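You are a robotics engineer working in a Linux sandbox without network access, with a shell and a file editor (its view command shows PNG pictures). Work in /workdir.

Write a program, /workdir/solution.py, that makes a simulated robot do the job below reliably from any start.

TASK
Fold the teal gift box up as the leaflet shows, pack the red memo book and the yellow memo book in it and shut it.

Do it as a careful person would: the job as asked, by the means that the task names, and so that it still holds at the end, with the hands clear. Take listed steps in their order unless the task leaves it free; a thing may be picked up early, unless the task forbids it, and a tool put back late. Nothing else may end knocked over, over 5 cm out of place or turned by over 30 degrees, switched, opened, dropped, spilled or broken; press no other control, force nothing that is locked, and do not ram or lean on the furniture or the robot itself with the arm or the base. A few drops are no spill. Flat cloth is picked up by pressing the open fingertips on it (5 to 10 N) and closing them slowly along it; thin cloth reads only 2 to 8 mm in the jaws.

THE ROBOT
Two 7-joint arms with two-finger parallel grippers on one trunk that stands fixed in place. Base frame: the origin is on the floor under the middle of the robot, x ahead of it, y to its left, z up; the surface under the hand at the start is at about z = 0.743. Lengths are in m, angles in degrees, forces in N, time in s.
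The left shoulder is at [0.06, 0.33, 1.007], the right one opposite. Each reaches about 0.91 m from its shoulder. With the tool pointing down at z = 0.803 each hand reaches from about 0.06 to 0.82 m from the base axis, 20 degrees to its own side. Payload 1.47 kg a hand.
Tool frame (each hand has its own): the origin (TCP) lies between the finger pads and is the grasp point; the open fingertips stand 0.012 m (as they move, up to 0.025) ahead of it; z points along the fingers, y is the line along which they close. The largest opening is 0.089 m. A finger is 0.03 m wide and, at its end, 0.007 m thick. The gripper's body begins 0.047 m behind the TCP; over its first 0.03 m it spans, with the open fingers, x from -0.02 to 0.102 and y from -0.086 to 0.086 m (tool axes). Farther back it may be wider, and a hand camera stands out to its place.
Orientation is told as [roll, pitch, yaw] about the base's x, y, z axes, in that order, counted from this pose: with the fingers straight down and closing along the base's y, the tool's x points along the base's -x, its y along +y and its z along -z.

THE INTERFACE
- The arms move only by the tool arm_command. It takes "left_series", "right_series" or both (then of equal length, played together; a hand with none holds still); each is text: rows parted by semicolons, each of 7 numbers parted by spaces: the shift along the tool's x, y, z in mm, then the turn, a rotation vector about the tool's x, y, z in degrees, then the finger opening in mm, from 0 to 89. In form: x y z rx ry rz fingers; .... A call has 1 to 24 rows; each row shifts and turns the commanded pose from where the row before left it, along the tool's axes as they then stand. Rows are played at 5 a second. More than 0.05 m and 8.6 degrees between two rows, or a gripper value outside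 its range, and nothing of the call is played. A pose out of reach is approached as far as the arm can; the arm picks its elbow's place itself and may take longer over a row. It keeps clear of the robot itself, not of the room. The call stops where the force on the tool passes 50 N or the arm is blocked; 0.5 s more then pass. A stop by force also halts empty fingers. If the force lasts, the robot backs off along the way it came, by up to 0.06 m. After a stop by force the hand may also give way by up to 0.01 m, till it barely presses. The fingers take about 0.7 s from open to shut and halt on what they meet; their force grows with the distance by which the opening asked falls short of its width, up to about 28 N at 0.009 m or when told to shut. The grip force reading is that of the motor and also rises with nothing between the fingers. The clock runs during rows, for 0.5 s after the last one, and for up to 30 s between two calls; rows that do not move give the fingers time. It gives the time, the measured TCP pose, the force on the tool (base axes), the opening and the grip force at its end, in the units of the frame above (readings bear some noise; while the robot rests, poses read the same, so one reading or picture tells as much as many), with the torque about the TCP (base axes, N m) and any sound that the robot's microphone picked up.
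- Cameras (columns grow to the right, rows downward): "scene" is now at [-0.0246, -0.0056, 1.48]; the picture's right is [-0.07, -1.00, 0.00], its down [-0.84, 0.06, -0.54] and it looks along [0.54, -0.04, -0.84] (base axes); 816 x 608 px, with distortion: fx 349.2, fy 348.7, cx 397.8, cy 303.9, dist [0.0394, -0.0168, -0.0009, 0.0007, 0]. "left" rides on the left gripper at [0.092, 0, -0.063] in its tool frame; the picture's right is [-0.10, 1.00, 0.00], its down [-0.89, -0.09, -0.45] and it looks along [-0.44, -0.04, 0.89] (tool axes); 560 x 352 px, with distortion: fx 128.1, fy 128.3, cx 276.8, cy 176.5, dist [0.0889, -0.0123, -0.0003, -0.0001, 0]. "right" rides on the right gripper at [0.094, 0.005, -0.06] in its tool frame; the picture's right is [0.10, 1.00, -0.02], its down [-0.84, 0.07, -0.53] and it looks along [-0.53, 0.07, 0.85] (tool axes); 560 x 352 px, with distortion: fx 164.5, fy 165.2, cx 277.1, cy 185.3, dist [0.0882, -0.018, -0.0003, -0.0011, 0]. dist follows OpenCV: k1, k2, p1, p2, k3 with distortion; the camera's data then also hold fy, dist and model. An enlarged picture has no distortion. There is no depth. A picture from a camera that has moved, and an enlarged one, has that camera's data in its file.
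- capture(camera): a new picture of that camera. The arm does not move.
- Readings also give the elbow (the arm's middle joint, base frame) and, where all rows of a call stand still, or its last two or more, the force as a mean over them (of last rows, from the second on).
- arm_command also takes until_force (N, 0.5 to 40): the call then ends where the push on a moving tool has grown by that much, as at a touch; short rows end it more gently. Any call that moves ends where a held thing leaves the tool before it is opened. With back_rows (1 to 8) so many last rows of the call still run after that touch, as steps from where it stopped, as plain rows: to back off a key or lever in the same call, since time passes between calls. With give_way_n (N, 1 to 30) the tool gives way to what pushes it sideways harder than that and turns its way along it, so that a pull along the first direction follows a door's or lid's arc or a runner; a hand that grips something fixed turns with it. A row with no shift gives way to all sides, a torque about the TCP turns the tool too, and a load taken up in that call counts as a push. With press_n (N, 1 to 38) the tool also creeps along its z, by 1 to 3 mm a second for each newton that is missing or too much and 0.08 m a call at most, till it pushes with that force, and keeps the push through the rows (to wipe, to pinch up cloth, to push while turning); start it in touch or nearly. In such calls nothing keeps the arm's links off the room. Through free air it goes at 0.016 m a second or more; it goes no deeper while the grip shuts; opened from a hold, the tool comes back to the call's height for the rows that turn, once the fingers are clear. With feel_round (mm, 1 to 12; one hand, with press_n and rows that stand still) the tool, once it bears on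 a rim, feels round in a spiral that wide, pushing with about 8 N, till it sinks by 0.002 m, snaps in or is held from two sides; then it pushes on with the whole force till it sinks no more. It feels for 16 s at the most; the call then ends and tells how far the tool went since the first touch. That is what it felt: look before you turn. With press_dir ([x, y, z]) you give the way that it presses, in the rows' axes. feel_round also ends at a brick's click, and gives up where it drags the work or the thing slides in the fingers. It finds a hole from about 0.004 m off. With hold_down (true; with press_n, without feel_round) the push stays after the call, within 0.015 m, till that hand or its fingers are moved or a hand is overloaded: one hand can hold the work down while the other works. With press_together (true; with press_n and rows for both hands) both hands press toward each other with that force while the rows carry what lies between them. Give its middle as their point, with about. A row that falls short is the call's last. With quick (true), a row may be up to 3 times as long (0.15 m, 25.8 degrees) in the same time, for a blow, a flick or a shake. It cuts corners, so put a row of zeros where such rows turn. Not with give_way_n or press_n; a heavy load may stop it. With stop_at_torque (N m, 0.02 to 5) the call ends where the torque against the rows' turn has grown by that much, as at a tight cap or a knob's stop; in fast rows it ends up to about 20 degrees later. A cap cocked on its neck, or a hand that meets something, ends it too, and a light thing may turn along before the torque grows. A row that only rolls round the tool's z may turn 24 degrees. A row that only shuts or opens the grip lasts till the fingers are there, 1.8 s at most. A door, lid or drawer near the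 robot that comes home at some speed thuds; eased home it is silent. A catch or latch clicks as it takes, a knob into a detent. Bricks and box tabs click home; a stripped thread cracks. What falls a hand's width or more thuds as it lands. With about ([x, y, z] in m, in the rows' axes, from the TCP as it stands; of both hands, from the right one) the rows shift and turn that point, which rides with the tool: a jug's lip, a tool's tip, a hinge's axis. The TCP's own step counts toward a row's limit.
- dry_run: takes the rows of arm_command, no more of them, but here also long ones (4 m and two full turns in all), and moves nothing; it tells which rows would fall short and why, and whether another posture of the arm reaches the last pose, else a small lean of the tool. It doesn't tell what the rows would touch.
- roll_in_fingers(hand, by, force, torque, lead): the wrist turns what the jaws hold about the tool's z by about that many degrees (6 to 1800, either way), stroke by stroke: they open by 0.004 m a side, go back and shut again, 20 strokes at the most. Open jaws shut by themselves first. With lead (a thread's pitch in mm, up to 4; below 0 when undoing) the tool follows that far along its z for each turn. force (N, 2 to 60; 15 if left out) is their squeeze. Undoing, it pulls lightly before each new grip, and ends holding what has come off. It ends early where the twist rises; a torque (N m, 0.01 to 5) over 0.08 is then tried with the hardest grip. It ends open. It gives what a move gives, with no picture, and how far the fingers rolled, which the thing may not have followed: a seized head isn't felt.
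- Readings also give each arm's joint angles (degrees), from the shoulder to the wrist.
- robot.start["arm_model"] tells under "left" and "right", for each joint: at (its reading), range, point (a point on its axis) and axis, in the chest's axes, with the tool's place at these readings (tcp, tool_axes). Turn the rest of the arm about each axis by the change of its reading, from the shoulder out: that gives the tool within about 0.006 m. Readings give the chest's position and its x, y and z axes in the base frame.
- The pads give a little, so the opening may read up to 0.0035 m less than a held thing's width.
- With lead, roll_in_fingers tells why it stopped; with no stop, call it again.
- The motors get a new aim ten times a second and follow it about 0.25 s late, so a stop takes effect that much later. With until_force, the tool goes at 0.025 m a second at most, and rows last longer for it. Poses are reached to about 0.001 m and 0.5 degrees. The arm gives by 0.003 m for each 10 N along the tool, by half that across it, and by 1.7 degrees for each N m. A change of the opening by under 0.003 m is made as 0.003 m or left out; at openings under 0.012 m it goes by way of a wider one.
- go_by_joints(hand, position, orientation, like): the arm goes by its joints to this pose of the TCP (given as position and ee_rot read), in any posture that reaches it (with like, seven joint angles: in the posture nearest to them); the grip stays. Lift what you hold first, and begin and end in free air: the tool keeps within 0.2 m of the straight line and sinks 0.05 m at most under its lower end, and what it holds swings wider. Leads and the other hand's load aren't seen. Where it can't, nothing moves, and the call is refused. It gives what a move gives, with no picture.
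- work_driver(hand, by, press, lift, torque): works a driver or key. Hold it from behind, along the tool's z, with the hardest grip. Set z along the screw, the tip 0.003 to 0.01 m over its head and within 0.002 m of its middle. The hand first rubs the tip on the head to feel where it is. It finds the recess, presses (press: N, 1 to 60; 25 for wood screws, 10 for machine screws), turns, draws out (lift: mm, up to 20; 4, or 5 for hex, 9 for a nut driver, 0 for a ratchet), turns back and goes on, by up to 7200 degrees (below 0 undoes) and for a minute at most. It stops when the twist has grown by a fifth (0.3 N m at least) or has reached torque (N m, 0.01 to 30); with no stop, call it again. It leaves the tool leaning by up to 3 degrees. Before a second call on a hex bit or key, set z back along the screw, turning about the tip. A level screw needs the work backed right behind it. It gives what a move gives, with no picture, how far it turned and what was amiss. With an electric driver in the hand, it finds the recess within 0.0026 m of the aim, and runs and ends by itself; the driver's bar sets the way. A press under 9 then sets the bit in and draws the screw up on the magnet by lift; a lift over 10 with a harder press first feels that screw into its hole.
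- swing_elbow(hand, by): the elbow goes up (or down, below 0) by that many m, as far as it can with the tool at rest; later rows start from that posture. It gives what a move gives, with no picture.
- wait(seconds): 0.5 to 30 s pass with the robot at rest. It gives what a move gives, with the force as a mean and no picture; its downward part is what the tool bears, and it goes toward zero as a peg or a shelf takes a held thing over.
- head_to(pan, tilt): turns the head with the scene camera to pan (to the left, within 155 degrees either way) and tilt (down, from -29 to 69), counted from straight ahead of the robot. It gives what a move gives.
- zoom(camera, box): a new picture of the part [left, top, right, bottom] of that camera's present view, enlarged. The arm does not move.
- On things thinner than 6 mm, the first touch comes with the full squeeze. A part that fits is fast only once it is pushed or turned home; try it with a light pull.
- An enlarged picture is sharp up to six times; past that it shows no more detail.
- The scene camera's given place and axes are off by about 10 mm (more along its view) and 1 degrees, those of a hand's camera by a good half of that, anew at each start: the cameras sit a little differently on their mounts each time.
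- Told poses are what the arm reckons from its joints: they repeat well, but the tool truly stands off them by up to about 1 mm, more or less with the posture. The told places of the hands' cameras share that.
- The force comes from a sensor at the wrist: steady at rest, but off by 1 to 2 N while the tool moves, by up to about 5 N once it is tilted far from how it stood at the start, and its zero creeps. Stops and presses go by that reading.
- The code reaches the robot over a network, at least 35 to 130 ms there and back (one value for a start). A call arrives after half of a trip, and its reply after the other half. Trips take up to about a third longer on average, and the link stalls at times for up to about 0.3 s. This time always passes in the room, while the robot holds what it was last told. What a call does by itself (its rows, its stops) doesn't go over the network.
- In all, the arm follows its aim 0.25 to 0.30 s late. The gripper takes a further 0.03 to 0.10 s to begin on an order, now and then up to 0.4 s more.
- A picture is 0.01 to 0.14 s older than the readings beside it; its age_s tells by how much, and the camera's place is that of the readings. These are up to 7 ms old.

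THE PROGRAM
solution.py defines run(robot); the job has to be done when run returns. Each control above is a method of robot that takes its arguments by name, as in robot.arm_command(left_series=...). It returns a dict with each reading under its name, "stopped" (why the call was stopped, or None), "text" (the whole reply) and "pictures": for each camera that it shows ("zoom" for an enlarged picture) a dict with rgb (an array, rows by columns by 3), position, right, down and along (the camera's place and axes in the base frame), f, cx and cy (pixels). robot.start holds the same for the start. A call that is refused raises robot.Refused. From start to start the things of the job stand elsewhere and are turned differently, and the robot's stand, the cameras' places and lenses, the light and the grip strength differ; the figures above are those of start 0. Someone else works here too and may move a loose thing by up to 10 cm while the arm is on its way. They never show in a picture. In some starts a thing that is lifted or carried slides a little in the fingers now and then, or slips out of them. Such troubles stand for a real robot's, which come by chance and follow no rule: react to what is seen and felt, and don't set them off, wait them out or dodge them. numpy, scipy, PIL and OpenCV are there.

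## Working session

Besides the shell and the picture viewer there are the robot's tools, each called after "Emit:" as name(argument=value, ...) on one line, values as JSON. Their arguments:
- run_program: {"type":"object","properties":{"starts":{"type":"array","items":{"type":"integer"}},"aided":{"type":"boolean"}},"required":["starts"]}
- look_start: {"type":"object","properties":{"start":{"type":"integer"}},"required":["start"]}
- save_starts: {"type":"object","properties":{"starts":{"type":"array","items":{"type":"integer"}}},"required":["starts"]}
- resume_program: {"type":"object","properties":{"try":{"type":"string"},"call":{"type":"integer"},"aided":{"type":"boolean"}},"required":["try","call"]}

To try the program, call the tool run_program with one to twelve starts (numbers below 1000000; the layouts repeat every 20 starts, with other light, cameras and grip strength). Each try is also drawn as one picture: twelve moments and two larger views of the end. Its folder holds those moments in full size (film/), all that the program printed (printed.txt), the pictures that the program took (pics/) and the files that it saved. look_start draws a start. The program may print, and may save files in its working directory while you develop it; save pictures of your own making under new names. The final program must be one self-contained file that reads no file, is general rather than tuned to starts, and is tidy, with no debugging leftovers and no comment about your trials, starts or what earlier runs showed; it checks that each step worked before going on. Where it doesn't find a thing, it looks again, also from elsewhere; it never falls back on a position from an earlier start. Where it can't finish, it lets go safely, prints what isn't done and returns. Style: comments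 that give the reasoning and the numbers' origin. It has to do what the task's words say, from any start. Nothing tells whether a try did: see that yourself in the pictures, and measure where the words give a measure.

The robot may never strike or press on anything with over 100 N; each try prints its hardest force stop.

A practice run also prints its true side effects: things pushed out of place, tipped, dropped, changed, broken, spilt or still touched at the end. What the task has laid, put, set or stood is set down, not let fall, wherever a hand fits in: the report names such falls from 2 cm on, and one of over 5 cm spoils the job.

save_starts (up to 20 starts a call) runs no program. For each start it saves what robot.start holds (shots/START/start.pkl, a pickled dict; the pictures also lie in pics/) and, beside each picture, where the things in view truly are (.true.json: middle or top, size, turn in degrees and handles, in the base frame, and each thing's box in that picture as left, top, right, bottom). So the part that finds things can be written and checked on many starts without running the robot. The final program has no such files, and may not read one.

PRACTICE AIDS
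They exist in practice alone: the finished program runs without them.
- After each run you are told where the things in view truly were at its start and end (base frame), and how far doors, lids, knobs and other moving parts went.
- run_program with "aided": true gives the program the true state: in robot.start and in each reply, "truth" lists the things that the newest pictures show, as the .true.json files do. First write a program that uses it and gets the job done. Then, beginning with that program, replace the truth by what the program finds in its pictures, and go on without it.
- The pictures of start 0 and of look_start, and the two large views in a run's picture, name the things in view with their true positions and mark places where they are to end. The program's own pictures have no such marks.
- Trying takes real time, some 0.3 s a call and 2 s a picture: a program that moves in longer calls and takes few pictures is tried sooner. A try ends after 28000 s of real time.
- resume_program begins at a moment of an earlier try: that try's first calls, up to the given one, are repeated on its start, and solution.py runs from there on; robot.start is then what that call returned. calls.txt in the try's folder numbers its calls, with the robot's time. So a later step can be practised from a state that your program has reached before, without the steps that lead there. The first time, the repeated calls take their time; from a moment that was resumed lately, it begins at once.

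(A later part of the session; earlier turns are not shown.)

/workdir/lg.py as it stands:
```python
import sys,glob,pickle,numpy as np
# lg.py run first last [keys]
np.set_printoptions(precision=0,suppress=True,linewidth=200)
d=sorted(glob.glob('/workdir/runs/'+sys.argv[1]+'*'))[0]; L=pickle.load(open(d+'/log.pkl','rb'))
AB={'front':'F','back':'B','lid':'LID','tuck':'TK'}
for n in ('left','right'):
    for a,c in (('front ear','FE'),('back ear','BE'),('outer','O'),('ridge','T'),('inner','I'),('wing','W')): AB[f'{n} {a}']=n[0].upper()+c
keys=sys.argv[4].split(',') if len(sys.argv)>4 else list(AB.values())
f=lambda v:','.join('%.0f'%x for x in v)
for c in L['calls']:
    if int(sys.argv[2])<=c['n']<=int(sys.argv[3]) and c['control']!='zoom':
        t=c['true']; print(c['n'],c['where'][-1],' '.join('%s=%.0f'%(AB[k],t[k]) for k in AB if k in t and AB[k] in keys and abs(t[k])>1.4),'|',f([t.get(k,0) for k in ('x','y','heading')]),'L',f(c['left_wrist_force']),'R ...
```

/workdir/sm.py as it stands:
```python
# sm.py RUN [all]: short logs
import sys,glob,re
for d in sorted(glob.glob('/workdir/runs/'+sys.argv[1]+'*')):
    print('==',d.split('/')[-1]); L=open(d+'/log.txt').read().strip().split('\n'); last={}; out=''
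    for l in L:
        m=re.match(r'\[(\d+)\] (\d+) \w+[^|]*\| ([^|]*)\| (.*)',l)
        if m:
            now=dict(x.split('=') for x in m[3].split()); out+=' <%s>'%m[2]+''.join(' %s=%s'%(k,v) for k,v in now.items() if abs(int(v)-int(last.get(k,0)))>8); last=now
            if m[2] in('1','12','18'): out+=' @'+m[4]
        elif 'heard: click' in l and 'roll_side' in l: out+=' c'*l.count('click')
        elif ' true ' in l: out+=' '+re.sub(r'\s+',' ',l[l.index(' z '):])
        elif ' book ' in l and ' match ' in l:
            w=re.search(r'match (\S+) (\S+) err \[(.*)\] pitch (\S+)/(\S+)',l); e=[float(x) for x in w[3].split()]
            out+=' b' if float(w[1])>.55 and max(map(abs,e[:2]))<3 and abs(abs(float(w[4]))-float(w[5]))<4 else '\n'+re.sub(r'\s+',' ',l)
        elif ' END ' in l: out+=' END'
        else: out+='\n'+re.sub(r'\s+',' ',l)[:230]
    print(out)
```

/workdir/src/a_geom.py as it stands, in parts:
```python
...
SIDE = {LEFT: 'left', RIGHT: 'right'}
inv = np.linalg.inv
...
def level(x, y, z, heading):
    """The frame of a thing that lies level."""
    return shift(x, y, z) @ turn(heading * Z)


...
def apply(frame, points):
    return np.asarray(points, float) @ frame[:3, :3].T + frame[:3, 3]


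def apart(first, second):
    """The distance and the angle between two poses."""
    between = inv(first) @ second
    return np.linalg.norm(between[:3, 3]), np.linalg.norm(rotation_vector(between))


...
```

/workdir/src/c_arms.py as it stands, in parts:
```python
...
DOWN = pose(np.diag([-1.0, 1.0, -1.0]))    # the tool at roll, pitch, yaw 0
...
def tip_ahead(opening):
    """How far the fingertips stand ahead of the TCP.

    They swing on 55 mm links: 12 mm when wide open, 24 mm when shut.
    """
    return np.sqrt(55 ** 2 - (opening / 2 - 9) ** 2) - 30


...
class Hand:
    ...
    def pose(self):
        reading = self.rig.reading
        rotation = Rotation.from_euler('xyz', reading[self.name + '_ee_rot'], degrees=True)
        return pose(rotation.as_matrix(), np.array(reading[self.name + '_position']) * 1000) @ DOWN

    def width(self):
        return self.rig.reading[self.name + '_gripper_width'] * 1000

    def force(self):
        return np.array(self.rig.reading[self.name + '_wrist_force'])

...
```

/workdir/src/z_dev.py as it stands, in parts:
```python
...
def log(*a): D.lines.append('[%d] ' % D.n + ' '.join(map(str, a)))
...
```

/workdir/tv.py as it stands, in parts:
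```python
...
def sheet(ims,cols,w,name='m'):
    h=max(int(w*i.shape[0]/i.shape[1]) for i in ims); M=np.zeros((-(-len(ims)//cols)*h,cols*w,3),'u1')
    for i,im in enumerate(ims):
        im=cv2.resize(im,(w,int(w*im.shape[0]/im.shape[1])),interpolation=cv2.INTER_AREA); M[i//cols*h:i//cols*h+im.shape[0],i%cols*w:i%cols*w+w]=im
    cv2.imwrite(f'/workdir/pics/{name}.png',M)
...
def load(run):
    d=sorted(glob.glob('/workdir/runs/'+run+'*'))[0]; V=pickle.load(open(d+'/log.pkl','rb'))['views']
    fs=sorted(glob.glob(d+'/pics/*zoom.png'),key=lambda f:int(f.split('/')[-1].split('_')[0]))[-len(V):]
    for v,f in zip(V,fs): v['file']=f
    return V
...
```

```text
truly, parts that move: teal gift box left outer wall turns from 90 (shut) to 0 (open) degrees: -0 at the start, -2.2 to 93.8 on the way, 89.5 at the end; teal gift box left wall top turns from 90 (shut) to 0 (open) degrees: 0 at the start, -0.5 to 92.2 on the way, 90.5 at the end; teal gift box left back ear turns from 90 (shut) to 0 (open) degrees: 0 at the start, 0 to 137.6 on the way, 89.5 at the end; teal gift box back wall turns from 90 (shut) to 0 (open) degrees: -0 at the start, -0 to 142.4 on the way, 91.2 at the end; teal gift box left front ear turns from 90 (shut) to 0 (open) degrees: -0 at the start, -7.9 to 145.3 on the way, 89.5 at the end; teal gift box front wall turns from 90 (shut) to 0 (open) degrees: 0 at the start, -58 to 144.9 on the way, 89.4 at the end; teal gift box left inner wall turns from 90 (shut) to 0 (open) degrees: 0 at the start, 0 to 102.1 on the way, 88.7 at the end; teal gift box right inner wall turns from 90 (shut) to 0 (open) degrees: 0 at the start, -1.2 to 104.4 on the way, 89.7 at the end
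[282] END LFE=90 LBE=90 LO=90 LT=90 LI=89 LW=101 RFE=90 RO=90 RT=90 RI=90 RW=102 | 406 159 5.0

start 57: the program ran to its end; ended at 762 s after 287 calls; force stops 0; side effects: none; picture: runs/073_start57/film.png
truly, at the start (base frame, m): teal gift box middle [0.339, 0.141, 0.746], turned -95.0 degrees; red memo book middle [0.393, -0.153, 0.761], turned 126.0 degrees; teal gift box inside top [0.343, 0.14, 0.747], turned -95.0 degrees; yellow memo book middle [0.498, -0.172, 0.761], turned -24.0 degrees; teal gift box left back ear middle [0.427, 0.235, 0.746], turned to 0.0 degrees (shut 90.0, open 0.0); teal gift box back wall middle [0.42, 0.134, 0.746], turned to -0.0 degrees (shut 90.0, open 0.0); teal gift box left outer wall middle [0.348, 0.25, 0.746], turned to -0.0 degrees (shut 90.0, open 0.0); teal gift box left lid wing middle [0.51, 0.22, 0.746], turned to 0.0 degrees (shut 90.0, open 0.0); stock board middle [0.452, -0.16, 0.749], turned 84.0 degrees; teal gift box left wall top middle [0.35, 0.28, 0.746], turned to 0.0 degrees (shut 90.0, open 0.0); teal gift box lid middle [0.501, 0.127, 0.746], turned to -0.0 degrees (shut 90.0, open 0.0); teal gift box right inner wall middle [0.324, -0.029, 0.746], turned to 0.0 degrees (shut 90.0, open 0.0); teal gift box left inner wall middle [0.353, 0.311, 0.746], turned to 0.0 degrees (shut 90.0, open 0.0); teal gift box right wall top middle [0.327, 0.001, 0.746], turned to 0.0 degrees (shut 90.0, open 0.0); teal gift box left front ear middle [0.267, 0.249, 0.746], turned to -0.0 degrees (shut 90.0, open 0.0); teal gift box right back ear middle [0.41, 0.032, 0.746], turned to 0.0 degrees (shut 90.0, open 0.0)
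truly, at the end (base frame, m): teal gift box middle [0.4, 0.128, 0.746], turned -102.0 degrees; red memo book middle [0.404, 0.126, 0.754], turned -102.0 degrees; teal gift box inside top [0.404, 0.127, 0.747], turned -102.0 degrees; yellow memo book middle [0.403, 0.126, 0.77], turned 78.0 degrees; stock board middle [0.452, -0.16, 0.749], turned 84.0 degrees; teal gift box right wall top middle [0.384, 0.051, 0.803], turned to 91.8 degrees (shut 90.0, open 0.0); teal gift box right outer wall middle [0.383, 0.049, 0.774], turned to 89.6 degrees (shut 90.0, open 0.0); teal gift box left wall top middle [0.417, 0.205, 0.803], turned to 88.6 degrees (shut 90.0, open 0.0); teal gift box right back ear middle [0.413, 0.045, 0.772], turned to 89.5 degrees (shut 90.0, open 0.0); teal gift box right inner wall middle [0.384, 0.053, 0.775], turned to 88.1 degrees (shut 90.0, open 0.0); teal gift box right front ear middle [0.354, 0.058, 0.773], turned to 89.5 degrees (shut 90.0, open 0.0); teal gift box right lid wing middle [0.386, 0.062, 0.78], turned to 102.4 degrees (shut 90.0, open 0.0); teal gift box left front ear middle [0.388, 0.211, 0.773], turned to 89.5 degrees (shut 90.0, open 0.0); teal gift box left outer wall middle [0.418, 0.207, 0.774], turned to 89.5 degrees (shut 90.0, open 0.0); teal gift box left inner wall middle [0.417, 0.202, 0.775], turned to 90.7 degrees (shut 90.0, open 0.0); teal gift box left lid wing middle [0.415, 0.197, 0.779], turned to 93.7 degrees (shut 90.0, open 0.0)
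truly, parts that move: teal gift box left back ear turns from 90 (shut) to 0 (open) degrees: 0 at the start, -4.5 to 135.8 on the way, 89.5 at the end; teal gift box back wall turns from 90 (shut) to 0 (open) degrees: -0 at the start, -0 to 142.2 on the way, 89.3 at the end; teal gift box left outer wall turns from 90 (shut) to 0 (open) degrees: -0 at the start, -2 to 94.8 on the way, 89.5 at the end; teal gift box left lid wing turns from 90 (shut) to 0 (open) degrees: 0 at the start, -1.4 to 157.9 on the way, 93.7 at the end; teal gift box left wall top turns from 90 (shut) to 0 (open) degrees: 0 at the start, -0.5 to 89.5 on the way, 88.6 at the end; teal gift box lid turns from 90 (shut) to 0 (open) degrees: -0 at the start, -6 to 91.5 on the way, 91.5 at the end; teal gift box right inner wall turns from 90 (shut) to 0 (open) degrees: 0 at the start, -1.4 to 96.8 on the way, 88.1 at the end; teal gift box left inner wall turns from 90 (shut) to 0 (open) degrees: 0 at the start, 0 to 102.6 on the way, 90.7 at the end
[287] END LFE=90 LO=90 LT=89 LI=91 LW=94 RFE=90 RBE=90 RO=90 RT=92 RI=88 RW=102 | 400 128 -12.0
```

```bash
cd /workdir; rm -rf src_bak072; cp -r src src_bak073; python3 sm.py 073 | cut -c1-420
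```

```text
== 073_start40
 <0>  z 743.7 [0.744, 0.746] place [408.2 141.3] 5.0
[34] TROUBLE ['lay_out:895', 'drag:932'] the blank did not follow the fingers | 414 160 5.0
[42] TROUBLE ['lay_out:895', 'drag:932'] the blank did not follow the fingers | 412 152 5.0 <1> @411 148 5.1 t=83 <2> F=33 <3> F=52 B=68 <4> F=86 <5> LFE=84 <6> LBE=82 <7> RFE=82 <8> RBE=83 <9> RO=49 <10> LO=51 c c <11> B=87 c c <12> @420 119 4.9 t=501 b
[206] TROUBLE ['pack:1245', 'pick_book:1180'] a finger came down on something LFE=90 LO=90 LT=94 LI=86 RFE=90 RBE=90 RO=90 RT=91 RI=90 | 420 118 4.0 b b b <13> b b b <14> <15> RW=102 <16> TK=68 <17> LW=103 <18> LID=91 TK=85 @421 119 6.4 t=740 END
== 073_start41
 <0>  z 747.2 [0.747, 0.749] place [395.9 241.3] 2.0 <1> @391 241 3.1 t=42
[41] TROUBLE ['raise_front:965', 'check_crease:1337'] the front crease stands at 0 degrees | 397 247 2.0
[60] TROUBLE ['raise_front:965', 'check_crease:1337'] the front crease stands at 0 degrees | 399 248 1.0
[79] TROUBLE ['raise_front:965', 'check_crease:1337'] the front crease stands at 0 degrees | 402 251 0.0 <2> F=33 <3> F=51 B=68 <4> F=86 <5> LFE=85 <6> LBE=79 <7> RFE=82 <8> RBE=77 <9> RO=49 <10> LO=53 c c
[206] look 1 RBE 77/83 RO 49/44 <11> F=88 B=88 c c <12> @400 170 -1.4 t=616 b b b <13> b b b <14> <15> RW=102 <16> TK=67 <17> LW=96 <18> LID=93 TK=84 @408 207 -5.5 t=838 END
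== 073_start42
 <0>  z 749.2 [0.749, 0.751] place [409.3 208.8] 3.0 <1> @410 207 5.2 t=46
[41] TROUBLE ['raise_front:965', 'check_crease:1337'] the front crease stands at -0 degrees | 417 213 4.0
[59] TROUBLE ['raise_front:965', 'check_crease:1337'] the front crease stands at -0 degrees | 420 216 3.0
[77] TROUBLE ['raise_front:965', 'check_crease:1337'] the front crease stands at 4 degrees F=4 | 424 219 2.0 <2> F=33 <3> F=52 B=67 <4> F=86 <5> LFE=87 <6> B=76 LBE=79 <7> RFE=85 <8> RBE=133 <9> RO=50
[174] look 1 RBE 139/79
[177] look 1 RBE 139/79
[186] look 1 RBE 139/79 <10> LO=52
[188] look 1 RBE 139/79 c c
[205] look 1 RBE 139/83 RO 50/45 <11> B=87
[212] look 1 RBE 144/83 c c <12> @428 147 0.5 t=624 b b b <13> b b b <14> <15> RW=102 <16> TK=67 <17> LW=99
[319] look 1 LW 56/99 <18> LID=92 TK=84 LW=56 @433 185 -4.3 t=848 END
== 073_start43
 <0>  z 731.8 [0.731, 0.733] place [440.7 177.5] -5.0 <1> @446 178 -5.9 t=53 <2> F=33 <3> F=52 B=68 <4> F=86 <5> LFE=85 <6> LBE=77 <7> RFE=82 <8> RBE=78 <9> RO=49 <10> LO=52 c c
[156] look 1 RO 49/42 <11> F=88 B=87 c c <12> @424 119 -5.9 t=473 b b b <13> b b b <14> <15> RW=103 <16> TK=69 <17> LW=102 <18> LID=92 TK=84 @433 140 -2.7 t=701 END
== 073_start46
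 <0>  z 746.9 [0.746, 0.748] place [420. 165.] 0.0 <1> @423 167 0.2 t=48 <2> F=34 <3> F=52 B=68 <4> F=86 <5> LFE=86 <6> LBE=81 <7> RFE=83 <8> RBE=80 <9> RO=49 <10> LO=52 c c
[155] look 1 RO 49/44 <11> B=87 c c <12> @432 112 -0.8 t=468 b b b <13> b b b <14> <15> RW=102 <16> TK=63 <17> LW=96 <18> LID=91 TK=85 @439 109 -5.8 t=691 END
== 073_start47
 <0>  z 737.2 [0.737, 0.739] place [383.7 120. ] 0.0 <1> @382 123 2.1 t=46
[38] TROUBLE ['raise_front:965', 'check_crease:1337'] the front crease stands at 6 degrees F=5 | 388 126 1.0 <2> F=33 <3> F=52 B=67 <4> F=85 <5> LFE=84 <6> B=76 LBE=79 <7> RFE=84 <8> RFE=74 RBE=79 <9> RFE=84 RO=50 <10> LO=52 c c
[164] look 1 RO 49/44 <11> F=88 B=87 c c <12> @391 112 -0.1 t=512 b b b <13> b b b <14> <15> RW=102 <16> TK=67 <17> LW=99
[276] look 1 LW 60/99 <18> LID=91 TK=85 LW=60 @393 110 -4.3 t=732 END
== 073_start48
 <0>  z 741.6 [0.742, 0.744] place [432.8 240.5] -7.0 <1> @435 239 -9.9 t=43 <2> F=33 <3> F=52 B=68 <4> F=86 <5> LFE=86 <6> B=77 LBE=78 <7> RFE=84 <8> RBE=78 <9> RO=49 <10> LO=52 c c <11> F=88 B=87
[150] ['let_go:770', 'go_home:731'] right hand out of reach, approached as far as the arm can: row 13 (row 13: the arm would meet the robot's body; short by 0.009 m and 5.0 degrees)
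[150] TROUBLE ['let_go:770', 'go_home:731'] the arm stopped: out of reach LFE=90 LBE=89 LO=90 LT=94 LI=85 RFE=84 RO=44 RT=2 RI=2 | 415 162 -10.0 c c <12> @413 143 -11.2 t=459 b b b <13> b b
[216] book the book does no match 0.88 0.83 err [-3.3 -0.1 3.7] pitch 0/0 w 54.9/55  <14> <15> RW=103 <16> TK=61 <17> LW=96 <18> LID=100 TK=82 @425 170 -17.4 t=672 END
== 073_start49
 <0>  z 746.3 [0.746, 0.748] place [392.3 121.8] -1.0
[37] look 3  <1> @388 125 1.9 t=81
[56] TROUBLE ['raise_front:965', 'check_crease:1337'] the front crease stands at 7 degrees F=6 | 394 127 2.0 <2> F=33 <3> F=52 B=68 <4> F=86 <5> LFE=83 <6> LBE=79 <7> RFE=86 <8> RFE=73 RBE=78 <9> RFE=85 RO=49 <10> LO=52 c c <11> F=88 B=87 c c <12> @395 120 1.8 t=550 b
[217] TROUBLE ['pack:1245', 'pick_book:1180'] a finger came down on something LFE=90 LBE=90 LO=90 LT=90 LI=89 RFE=90 RO=90 RT=90 RI=90 | 397 119 2.0 b b b <13> b b b <14> <15> RW=102 <16> TK=67 <17> LW=102 <18> LID=91 TK=85 LW=64 @395 120 2.1 t=791 END
== 073_start50
 <0>  z 732.9 [0.733, 0.735] place [420.2 144.6] 2.0 <1> @423 143 0.3 t=39
[35] STOP ['raise_front:962', 'pry:950'] stopped in row 3 (left hand): the force on the tool passed its limit at 50 N (the readings
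[35] TROUBLE ['raise_front:962', 'pry:950'] the arm stopped: stopped in row 3 (left hand): the force on the tool passed its limit at 50 N (the readings ar | 429 146 0.0 <2> F=33 <3> F=52 B=68 <4> F=86 <5> LFE=84 <6> LBE=79 <7> RFE=82 <8> RBE=79 <9> RO=49 <10> LO=52 c c
[163] look 1 RO 49/43 <11> B=87 c c <12> @429 110 -1.4 t=485 b b b <13> b b
[230] book the book does no match 0.75 0.80 err [-3.4 -1.4 2.2] pitch 0/0 w 54.5/55  <14> <15> RW=102 <16> TK=66 <17> LW=96
[275] look 1 LW 60/96 <18> LID=91 TK=85 LW=60 @432 109 -7.8 t=701 END
== 073_start51
 <0>  z 746.3 [0.746, 0.748] place [372.9 241.3] 2.0 <1> @373 241 -0.8 t=61 <2> F=34 <3> F=52 B=67 <4> F=86 <5> LFE=84 <6> LBE=79 <7> RFE=85 <8> RBE=79 <9> RO=49 <10> LO=52 c c <11> B=87 c c <12> @376 144 -1.8 t=506 b b b <13> b b b <14> <15> RW=102 <16> TK=67 <17> LW=96
[276] look 1 LW 54/96 <18> LID=101 TK=81 LW=54 @383 162 -6.9 t=729 END
== 073_start54
 <0>  z 742.4 [0.742, 0.744] place [390.5 174.5] 3.0 <1> @393 175 1.2 t=43
[40] TROUBLE ['raise_front:965', 'check_crease:1337'] the front crease stands at 5 degrees F=4 | 399 180 1.0 <2> F=33 <3> F=52 B=68 <4> F=86 <5> LFE=85 <6> LBE=79 <7> RFE=83 <8> RBE=79 <9> RO=49 <10> LO=52 c c
[167] look 1 RO 49/43 <11> B=87 c c <12> @401 119 0.1 t=523 b b b <13> b b b <14> <15> RW=102 <16> TK=68 <17> LW=101 <18> LID=92 TK=84 @407 159 4.9 t=747 END
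== 073_start57
 <0>  z 745.2 [0.745, 0.747] place [396.3 193.4] -2.0 <1> @393 190 -3.9 t=44
[41] TROUBLE ['raise_front:965', 'check_crease:1337'] the front crease stands at 5 degrees F=4 | 398 195 -5.0 <2> F=33 <3> F=52 B=68 <4> F=85 <5> LFE=85 <6> LBE=78 <7> RFE=83 <8> RBE=77 <9> RO=49 <10> LO=53 c c
[169] look 1 RBE 77/82 RO 49/42 <11> F=88 B=87 c c <12> @393 111 -5.8 t=533 b b b <13> b b b <14> <15> RW=102 <16> TK=66 <17> LW=94 <18> LID=99 TK=82 @401 127 -12.2 t=761 END
```

```bash
cd /workdir && cat > t3.py <<'E'
from tv import *
import re
for r,a,b in [x.split(':') for x in sys.argv[1:]]:
    d=glob.glob('runs/'+r)[0]; L=pickle.load(open(d+'/log.pkl','rb')); print(r); z0=[v for v in L['views'] if 'after' in v][0]['after']['z']
    for c in L['calls']:
        if int(a)<=c['n']<=int(b) and c['control']!='zoom':
            t=c['true']; B=inv(level(t['x'],t['y'],z0,t['heading'])); o=''
            for h in ('left','right'):
                T=pose(Rotation.from_euler('xyz',c[h+'_ee_rot'],degrees=True).as_matrix(),np.array(c[h+'_position'])*1000)@DOWN
                o+=' %s%s f%s'%(h[0],apply(B@T,((15 if h=='left' else -15),0,tip_ahead(c[h+'_gripper_width']*1000))),np.array(c[h+'_wrist_force']).round())
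            print(c['n'],c['where'][-1],'%.0f %.0f %.0f F%.0f'%(t['x'],t['y'],t['heading'],t.get('front',-9)),re.sub(r'\s+',' ',o).replace('. ',' ').replace('.]',']'))
E
python3 t3.py 073_start41:28:39 073_start50:27:35 073_start46:28:38 072_start24:28:38
```

```text
073_start41
28 hold:795 392 241 3 F0  l[ 13.5 259.9 138.9] f[ 0 -0 0] r[ 4.6 -66.3 1.7] f[-1 0 1]
29 hold:796 393 243 3 F0  l[ 11.9 257.8 139.5] f[ 0 -0 0] r[ 4.7 -66.2 0.8] f[ -8 -12 36]
31 raise_front:961 394 244 3 F0  l[-117.3 78.2 110.5] f[ 0 0 -0] r[ 4.3 -66 1 ] f[ -7 -10 36]
32 pry:938 394 244 3 F0  l[-118.5 -26.3 6.6] f[ 0 -0 0] r[ 4.4 -65.9 1 ] f[ -7 -10 36]
33 pry:939 394 244 3 F0  l[-119.3 -26.6 -0.1] f[ 0 -0 -0] r[ 4.4 -65.8 1 ] f[ -7 -10 36]
34 pry:950 395 245 3 F0  l[-109.8 -26.7 -0.1] f[-4 0 5] r[ 4.5 -66 0.8] f[-5 -8 34]
35 pry:950 395 245 3 F0  l[-109.7 -26.8 -0.1] f[-7 -0 6] r[ 4.5 -66 0.8] f[-5 -8 34]
36 pry:951 397 246 2 F0  l[-105.7 -29.7 20 ] f[0 0 0] r[ 4.6 -66 1 ] f[-5 -8 35]
37 raise_front:963 397 246 2 F0  l[-73 -29 42.6] f[1 0 0] r[ 4.6 -66 1 ] f[-4 -6 34]
38 go_home:731 397 246 2 F0  l[ 4.2 256 139 ] f[ 0 -0 -0] r[ 4.6 -65.9 0.9] f[-5 -7 36]
39 go_home:733 397 246 2 F0  l[-16 241.8 260.6] f[ 0 -1 1] r[ 4.7 -65.8 1 ] f[-4 -6 35]
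073_start50
27 hold:793 423 143 0 F0  l[ -7.2 261.5 138.2] f[-0 -0 2] r[ 4.8 -66.5 8.5] f[ 0 -0 0]
28 hold:795 423 143 0 F0  l[ -7.2 261.5 138.2] f[-1 -0 2] r[ 4.7 -66.8 2 ] f[ 0 -0 0]
29 hold:796 424 145 1 F0  l[ -4.2 259.6 138.8] f[-1 -0 2] r[ 3.5 -67.4 1.3] f[-10 -11 37]
31 raise_front:961 425 145 1 F0  l[-116.9 79.7 108.8] f[ 0 0 -0] r[ 3 -66.8 1.3] f[-10 -10 36]
32 pry:938 425 145 1 F0  l[-119.8 -24.9 4.8] f[ 0 -0 -0] r[ 3.2 -66.6 1.2] f[ -9 -10 36]
33 pry:939 425 145 1 F0  l[-119.3 -24.2 -0.2] f[-1 1 3] r[ 3.2 -66.5 1.2] f[ -9 -10 36]
34 pry:950 427 146 0 F0  l[-114.5 -28.1 -0.2] f[-1 0 3] r[ 4 -66.9 1.5] f[-7 -8 35]
35 pry:950 429 146 0 F0  l[-111.1 -27.6 0 ] f[ 0 -0 1] r[ 2.7 -66.9 2 ] f[ 0 -1 1]
073_start46
28 drag:921 426 171 0 F0  l[-16.5 164.5 0.7] f[-4 0 10] r[ -44.7 -166.2 1.5] f[-4 -3 11]
29 drag:927 426 171 0 F0  l[-16.3 164.4 0.7] f[-3 13 24] r[ -44.6 -166.1 1.3] f[ 3 2 17]
30 drag:928 423 167 0 F0  l[-18.4 162.7 49.6] f[0 0 0] r[ -48.4 -167.5 49.7] f[-0 -0 -0]
31 go_home:731 423 167 0 F0  l[ 2.4 258.4 133.4] f[-1 0 0] r[ -48.1 -167.4 49.9] f[0 0 0]
32 go_home:731 423 167 0 F-9  l[ 1.7 257.9 133.5] f[-1 0 0] r[ -28.4 -262 133 ] f[-0 1 0]
34 hold:793 423 167 0 F0  l[ 1.7 257.9 133.5] f[-1 0 0] r[ 5.5 -66.3 6.9] f[0 1 0]
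35 hold:795 424 168 0 F0  l[ 0.7 257 133.5] f[-1 0 0] r[ 4.6 -67.2 1.9] f[-0 2 0]
36 hold:796 425 170 0 F0  l[ -1 254.5 134 ] f[-1 0 0] r[ 5.4 -67.1 1.2] f[-11 -9 38]
38 raise_front:961 425 170 0 F0  l[-116.9 78.4 110.4] f[0 1 0] r[ 5.7 -66.7 1.2] f[-9 -9 37]
072_start24
28 hold:789 392 337 4 F0  l[ 17.7 258.1 140.8] f[ 3 1 -1] r[ 5.5 -66.9 1.3] f[ -4 -10 32]
30 raise_front:944 392 338 4 F0  l[-116.4 78.5 110.4] f[0 0 0] r[ 5.6 -67.2 0.9] f[ -4 -10 35]
31 pry:921 392 338 4 F0  l[-119.3 -27.4 6.3] f[-0 -0 0] r[ 5.6 -67.1 0.9] f[ -4 -11 35]
32 pry:922 392 338 4 F0  l[-118.7 -27.5 0.4] f[ 0 0 -0] r[ 5.6 -67 0.9] f[ -4 -11 36]
33 pry:933 393 339 4 F0  l[-110.1 -27.2 0 ] f[-5 1 7] r[ 5.7 -67.1 1.2] f[-2 -8 34]
34 pry:933 394 339 4 F0  l[-111.1 -27.1 0 ] f[-11 -2 10] r[ 4.7 -67 1.2] f[-2 -8 34]
35 pry:934 394 339 4 F13  l[-109.3 -27 12 ] f[-11 4 0] r[ 5.1 -66.7 1.2] f[-2 -8 35]
36 raise_front:946 397 340 3 F72  l[-71.1 -29.8 33.9] f[-2 0 -0] r[ 5.7 -67.1 1.1] f[-1 -8 36]
37 go_home:724 397 340 3 F33  l[ 23.6 256.1 117.9] f[ 3 1 -0] r[ 5.7 -67 1.1] f[-0 -8 36]
38 go_home:726 397 340 3 F33  l[-16.8 147.6 260 ] f[0 0 0] r[ 5.7 -66.9 1.1] f[-0 -7 35]
```

```bash
cd /workdir && python3 t3.py 073_start40:20:48 | grep -v home | cut -c1-120; python3 lg.py 073_start48 146 153 q | cut -c1-170; grep -h "book a finger" runs/073_start4[09]/log.txt; cat > t4.py <<'E'
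from tv import *
ims=[]
for r,n in (('073_start40',206),('073_start49',217)):
    V=[v for v in load(r) if v['camera']=='right' and n-6<=v['n']<=n+14]
    ims+=[cv2.imread(v['file']) for v in V[:2]+V[3:4]]
    for c in pickle.load(open(f'runs/{r}/log.pkl','rb'))['calls']:
        if n-2<=c['n']<=n+14 and 'pick_book' in c['where'][-1] and c['control']!='zoom': print(c['n'],c['right_position'],c['right_ee_rot'],c['right_gripper_width'],c['right_wrist_force'],(c['stopped'] or '')[:70])
    for v in (V[1],V[3]): print({k:(t['centre'],t['yaw'],t['size']) for k,t in v['truth'].items() if 'book' in k})
sheet(ims,3,500)
E
python3 t4.py
```

```text
073_start40
20 drag:919 419 204 -26 F0  l[-15.7 164.8 5.6] f[-0 0 0] r[ -44.4 -165.1 6 ] f[ 0 -0 0]
21 drag:921 419 204 -26 F0  l[-15.2 165.4 1.3] f[-5 -0 12] r[ -44.3 -165 1.8] f[-2 -3 8]
22 drag:927 417 176 2 F0  l[-30.4 146.9 3.4] f[0 0 0] r[ -42.2 -184.7 3 ] f[0 0 0]
23 drag:927 417 176 2 F0  l[-34 129.7 5.6] f[0 1 0] r[ -45.8 -201.7 5.3] f[0 0 0]
24 drag:928 417 176 2 F0  l[-34.1 129.9 65.2] f[-0 0 0] r[ -45.8 -201.5 65 ] f[ 0 0 -0]
28 drag:919 417 176 2 F0  l[-16 165 6.2] f[-0 0 0] r[ -44 -165.6 5.1] f[0 0 0]
29 drag:921 418 176 2 F0  l[-15.6 164.8 1.5] f[-3 1 12] r[ -43.9 -166 1.6] f[-4 -4 11]
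30 drag:927 414 160 5 F0  l[-22.8 147.3 5.2] f[ 0 0 -0] r[ -52.2 -183.9 4.8] f[ 0 0 -0]
31 drag:928 414 160 5 F0  l[-23.3 147.2 65 ] f[-0 0 -0] r[ -52 -184 64.6] f[0 0 0]
36 drag:919 414 160 5 F0  l[-15.4 164.9 5.8] f[-1 0 -0] r[ -45.2 -164.8 5.8] f[0 0 0]
37 drag:921 414 160 5 F0  l[-14.9 165 1.4] f[-5 1 13] r[ -45.3 -165.1 1.4] f[-3 -4 11]
38 drag:927 412 152 5 F0  l[-20.1 155.3 5.2] f[-0 0 0] r[ -49 -175.4 6 ] f[ 0 0 -0]
39 drag:928 412 152 5 F0  l[-20.1 155.4 65.9] f[-1 0 0] r[ -49.5 -175.2 66.1] f[ 0 0 -0]
44 drag:919 412 152 5 F0  l[-15.5 165.5 6 ] f[-0 0 0] r[ -43.4 -163.9 6.3] f[0 0 0]
45 drag:921 412 152 5 F0  l[-15.4 165.7 1.4] f[-5 1 14] r[ -43 -164 1.6] f[-3 -3 11]
46 drag:927 411 148 5 F0  l[-18.8 158.1 5.1] f[-0 0 0] r[ -47.9 -172.1 5.9] f[ 0 0 -0]
47 drag:928 411 148 5 F0  l[-19.1 158.8 65.2] f[-1 0 0] r[ -48.2 -172 65.3] f[ 0 0 -0]
146 go_home:731  | 415,162,-10 L -1,1,1 R 0,0,0  -11,16,-22,114,36,88,-59 / 13,29,41,140,0,-15,-37 
148 let_go:763  | 415,162,-10 L -1,0,1 R 0,0,-0  -12,16,-22,114,36,88,-59 / 13,29,41,140,0,-14,-37 
149 let_go:764  | 415,162,-10 L -1,0,1 R 0,0,0  -12,16,-22,114,36,88,-59 / -48,19,95,152,-10,-1,-28 
150 go_home:731  | 415,162,-10 L -1,0,1 R 0,0,0  -12,16,-22,114,36,88,-59 / -102,44,118,168,9,11,12 
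152 hold:781  | 415,162,-10 L -1,1,1 R 0,0,0  8,-1,-6,154,55,44,-144 / -101,44,118,168,9,11,12 
153 pinch:805  | 416,162,-10 L -1,1,1 R 0,1,0  8,-1,-6,154,55,44,-144 / -101,44,118,168,9,11,12 
[206]   book a finger came do match 1.00 0.00 err [-0.6 -1.3  1. ] pitch 0/0 w 56.8/57 12.0
[220]   book a finger came do match 1.00 0.00 err [ 0.7 -0.3  1. ] pitch 0/0 w 56.9/57 12.0
[241]   book a finger came do match 1.00 0.00 err [ 1.5 -0.2 -0.2] pitch 0/0 w 57.7/57 12.0
[217]   book a finger came do match 1.00 1.00 err [-0.5  0.7 -0. ] pitch 0/0 w 51.0/52 12.0
[231]   book a finger came do match 1.00 0.00 err [ 0.   0.1 -1. ] pitch 0/0 w 51.4/52 12.0
[252]   book a finger came do match 1.00 0.00 err [-0.2 -0.3 -1. ] pitch 0/0 w 51.6/52 12.0
205 [0.5747, -0.118, 0.7989] [1.0, -11.7, -53.9] 0.0733 [0.6, 0.9, 0.4] 
206 [0.5751, -0.1175, 0.7882] [0.9, -11.6, -53.8] 0.0733 [0.3, 0.8, 0.2] stopped in row 6 (right hand): the force on the tool changed by as muc
215 [0.575, -0.1284, 0.9086] [-0.1, -12.2, -55.7] 0.073 [0.6, 0.7, 0.2] 
217 [0.5747, -0.1285, 0.8237] [0.0, -12.1, -55.7] 0.073 [0.6, 0.9, 0.1] 
219 [0.5734, -0.1293, 0.7987] [0.0, -12.1, -55.8] 0.073 [0.1, 0.9, 0.1] 
220 [0.5735, -0.1296, 0.7799] [0.0, -12.1, -55.7] 0.073 [0.2, 0.9, 0.0] 
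{'red memo book': ([0.577, -0.137, 0.761], 35.0, [0.057, 0.094, 0.017]), 'yellow memo book': ([0.475, -0.228, 0.761], 73.0, [0.057, 0.094, 0.017])}
{'red memo book': ([0.578, -0.136, 0.761], 34.0, [0.057, 0.094, 0.017]), 'yellow memo book': ([0.475, -0.228, 0.761], 73.0, [0.057, 0.094, 0.017])}
216 [0.397, -0.2075, 0.7961] [1.8, -11.8, -24.5] 0.0672 [0.2, 0.1, 0.2] 
217 [0.3981, -0.2077, 0.7934] [1.7, -11.8, -24.4] 0.0672 [0.3, 0.1, 1.1] stopped in row 3 (right hand): the force on the tool changed by as muc
226 [0.3922, -0.2151, 0.9117] [0.2, -11.9, -24.4] 0.0672 [0.2, 0.2, 0.5] 
228 [0.3925, -0.2155, 0.8274] [0.1, -11.9, -24.4] 0.0672 [0.4, 0.3, 0.4] 
230 [0.3927, -0.2179, 0.7985] [0.0, -12.2, -24.3] 0.0672 [0.1, -0.1, 0.5] 
231 [0.3938, -0.2179, 0.7805] [0.0, -12.2, -24.4] 0.0672 [0.2, -0.4, 0.3] 
{'red memo book': ([0.402, -0.221, 0.763], 66.0, [0.052, 0.085, 0.015]), 'yellow memo book': ([0.49, -0.316, 0.763], -20.0, [0.052, 0.085, 0.015])}
{'red memo book': ([0.402, -0.221, 0.763], 66.0, [0.052, 0.085, 0.015]), 'yellow memo book': ([0.49, -0.316, 0.763], -20.0, [0.052, 0.085, 0.015])}
```

View /workdir/pics/m.png

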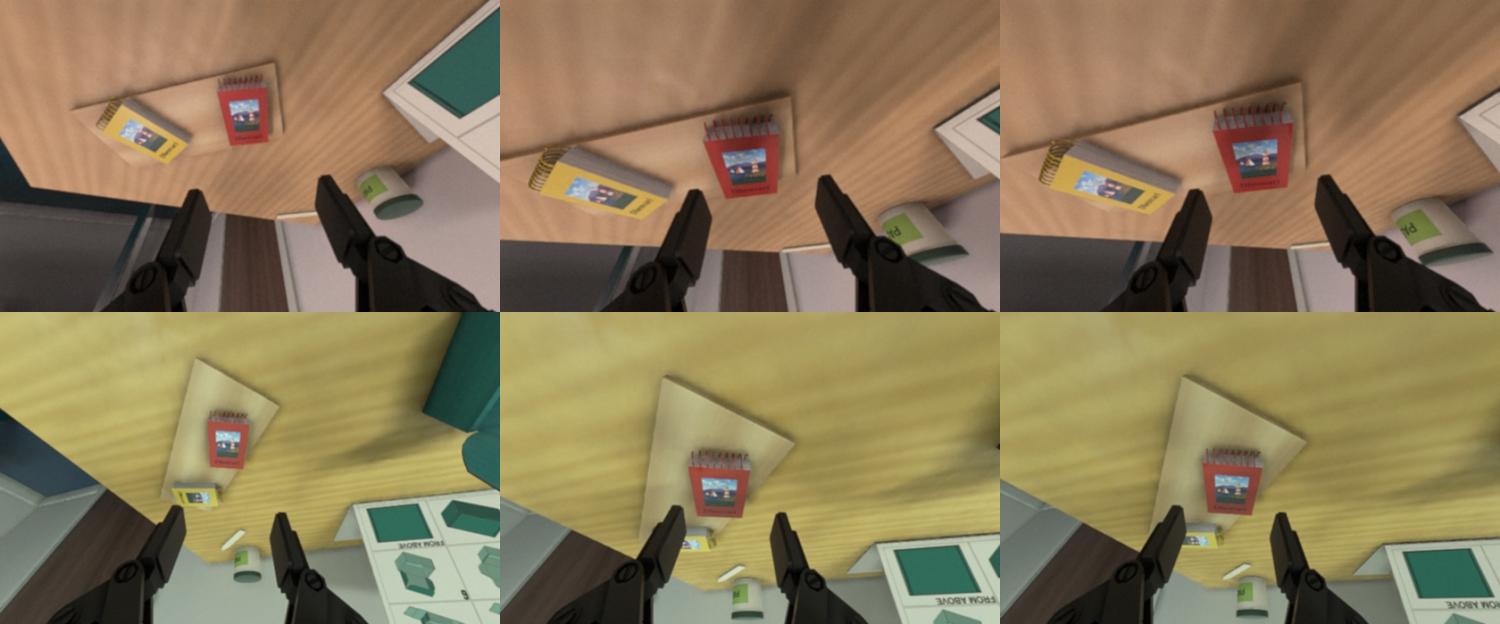

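```bash
cd /workdir && cat > t4.py <<'E'
from tv import *
R={}
for d in sorted(glob.glob('runs/'+sys.argv[1]+'*')):
    for i,n,b in pickle.load(open(d+'/log.pkl','rb'))['marks']:
        m=pickle.loads(b); c=m['reading']
        for s,h in SIDE.items():
            if m['job']['holding'] and m['job']['holding'][1]==s: continue
            T=pose(Rotation.from_euler('xyz',c[h+'_ee_rot'],degrees=True).as_matrix(),np.array(c[h+'_position'])*1000)@DOWN
            R.setdefault((i,h[0]),[]).append(apart(T,m['hands'][s][0]))
print(' | '.join('%d%s %.1f/%.1f %.1f'%(*k,np.median(v,0)[0],*np.max(v,0)) for k,v in R.items()))
E
python3 t4.py 073; python3 - <<'E'
import pickle
L=pickle.load(open('/workdir/runs/073_start40/log.pkl','rb'))
for c in L['calls']:
    if 'roll_side' in c['where'][-1] and c['n']>180 and c['control']!='zoom': print(c['n'],c['where'][-1],c['right_position'],c['right_ee_rot'],c['right_wrist_force'],(c['stopped'] or '')[:200])
E
```

```text
0l 0.0/0.0 0.0 | 0r 0.0/0.0 0.0 | 1l 0.5/1.1 0.5 | 1r 0.5/1.1 0.4 | 2l 0.4/2.2 0.5 | 2r 0.8/1.2 0.5 | 3l 1.2/2.5 0.5 | 4l 1.9/4.0 0.8 | 5l 2.1/4.3 0.8 | 6l 2.3/4.6 0.8 | 7l 1.9/4.0 0.7 | 8r 1.2/2.3 0.7 | 9r 1.5/2.3 0.5 | 10r 0.7/2.3 0.5 | 11l 0.9/1.9 0.6 | 12l 1.1/1.8 0.7 | 13r 1.0/9.4 1.9 | 14l 8.4/10.3 1.9 | 14r 1.0/1.8 0.4 | 15l 8.5/10.3 1.9 | 15r 1.0/1.9 0.5 | 16r 1.2/2.4 0.5 | 17r 1.2/3.0 0.5 | 18l 7.9/9.9 1.9
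181 roll_side:1097 [0.4288, 0.0255, 0.8362] [0.4, 15.4, -84.8] [0.9, -2.6, 0.6] 
182 roll_side:1098 [0.4258, 0.0524, 0.8291] [0.5, -13.2, -84.9] [0.7, 0.9, 2.0] 
183 roll_side:1099 [0.4262, 0.054, 0.8239] [0.5, -13.3, -84.9] [-1.4, -0.9, 8.2] 
184 roll_side:1100 [0.4262, 0.0539, 0.8239] [0.6, -13.3, -84.9] [-0.6, -0.2, 8.1] 
185 roll_side:1101 [0.4233, 0.0949, 0.8018] [0.8, 1.4, -84.8] [0.9, -0.2, 4.1] 
186 roll_side:1106 [0.4249, 0.0829, 0.7804] [0.7, 1.7, -84.9] [0.8, 0.5, 4.0] 
187 roll_side:1107 [0.4235, 0.0508, 0.7814] [0.6, -4.5, -84.3] [-1.8, 13.1, 0.1] 
188 roll_side:1108 [0.4235, 0.0507, 0.7814] [0.6, -4.5, -84.3] [-1.9, 12.9, 0.3] 
189 roll_side:1109 [0.4259, 0.051, 0.8294] [0.5, -4.3, -84.8] [0.2, 0.9, 0.4] 
190 roll_side:1110 [0.4258, 0.0523, 0.8258] [0.7, -4.4, -84.9] [-4.6, -2.8, 14.5] 
191 roll_side:1111 [0.4258, 0.0507, 0.8397] [0.6, -4.3, -84.9] [0.3, 1.1, 0.3] 
```

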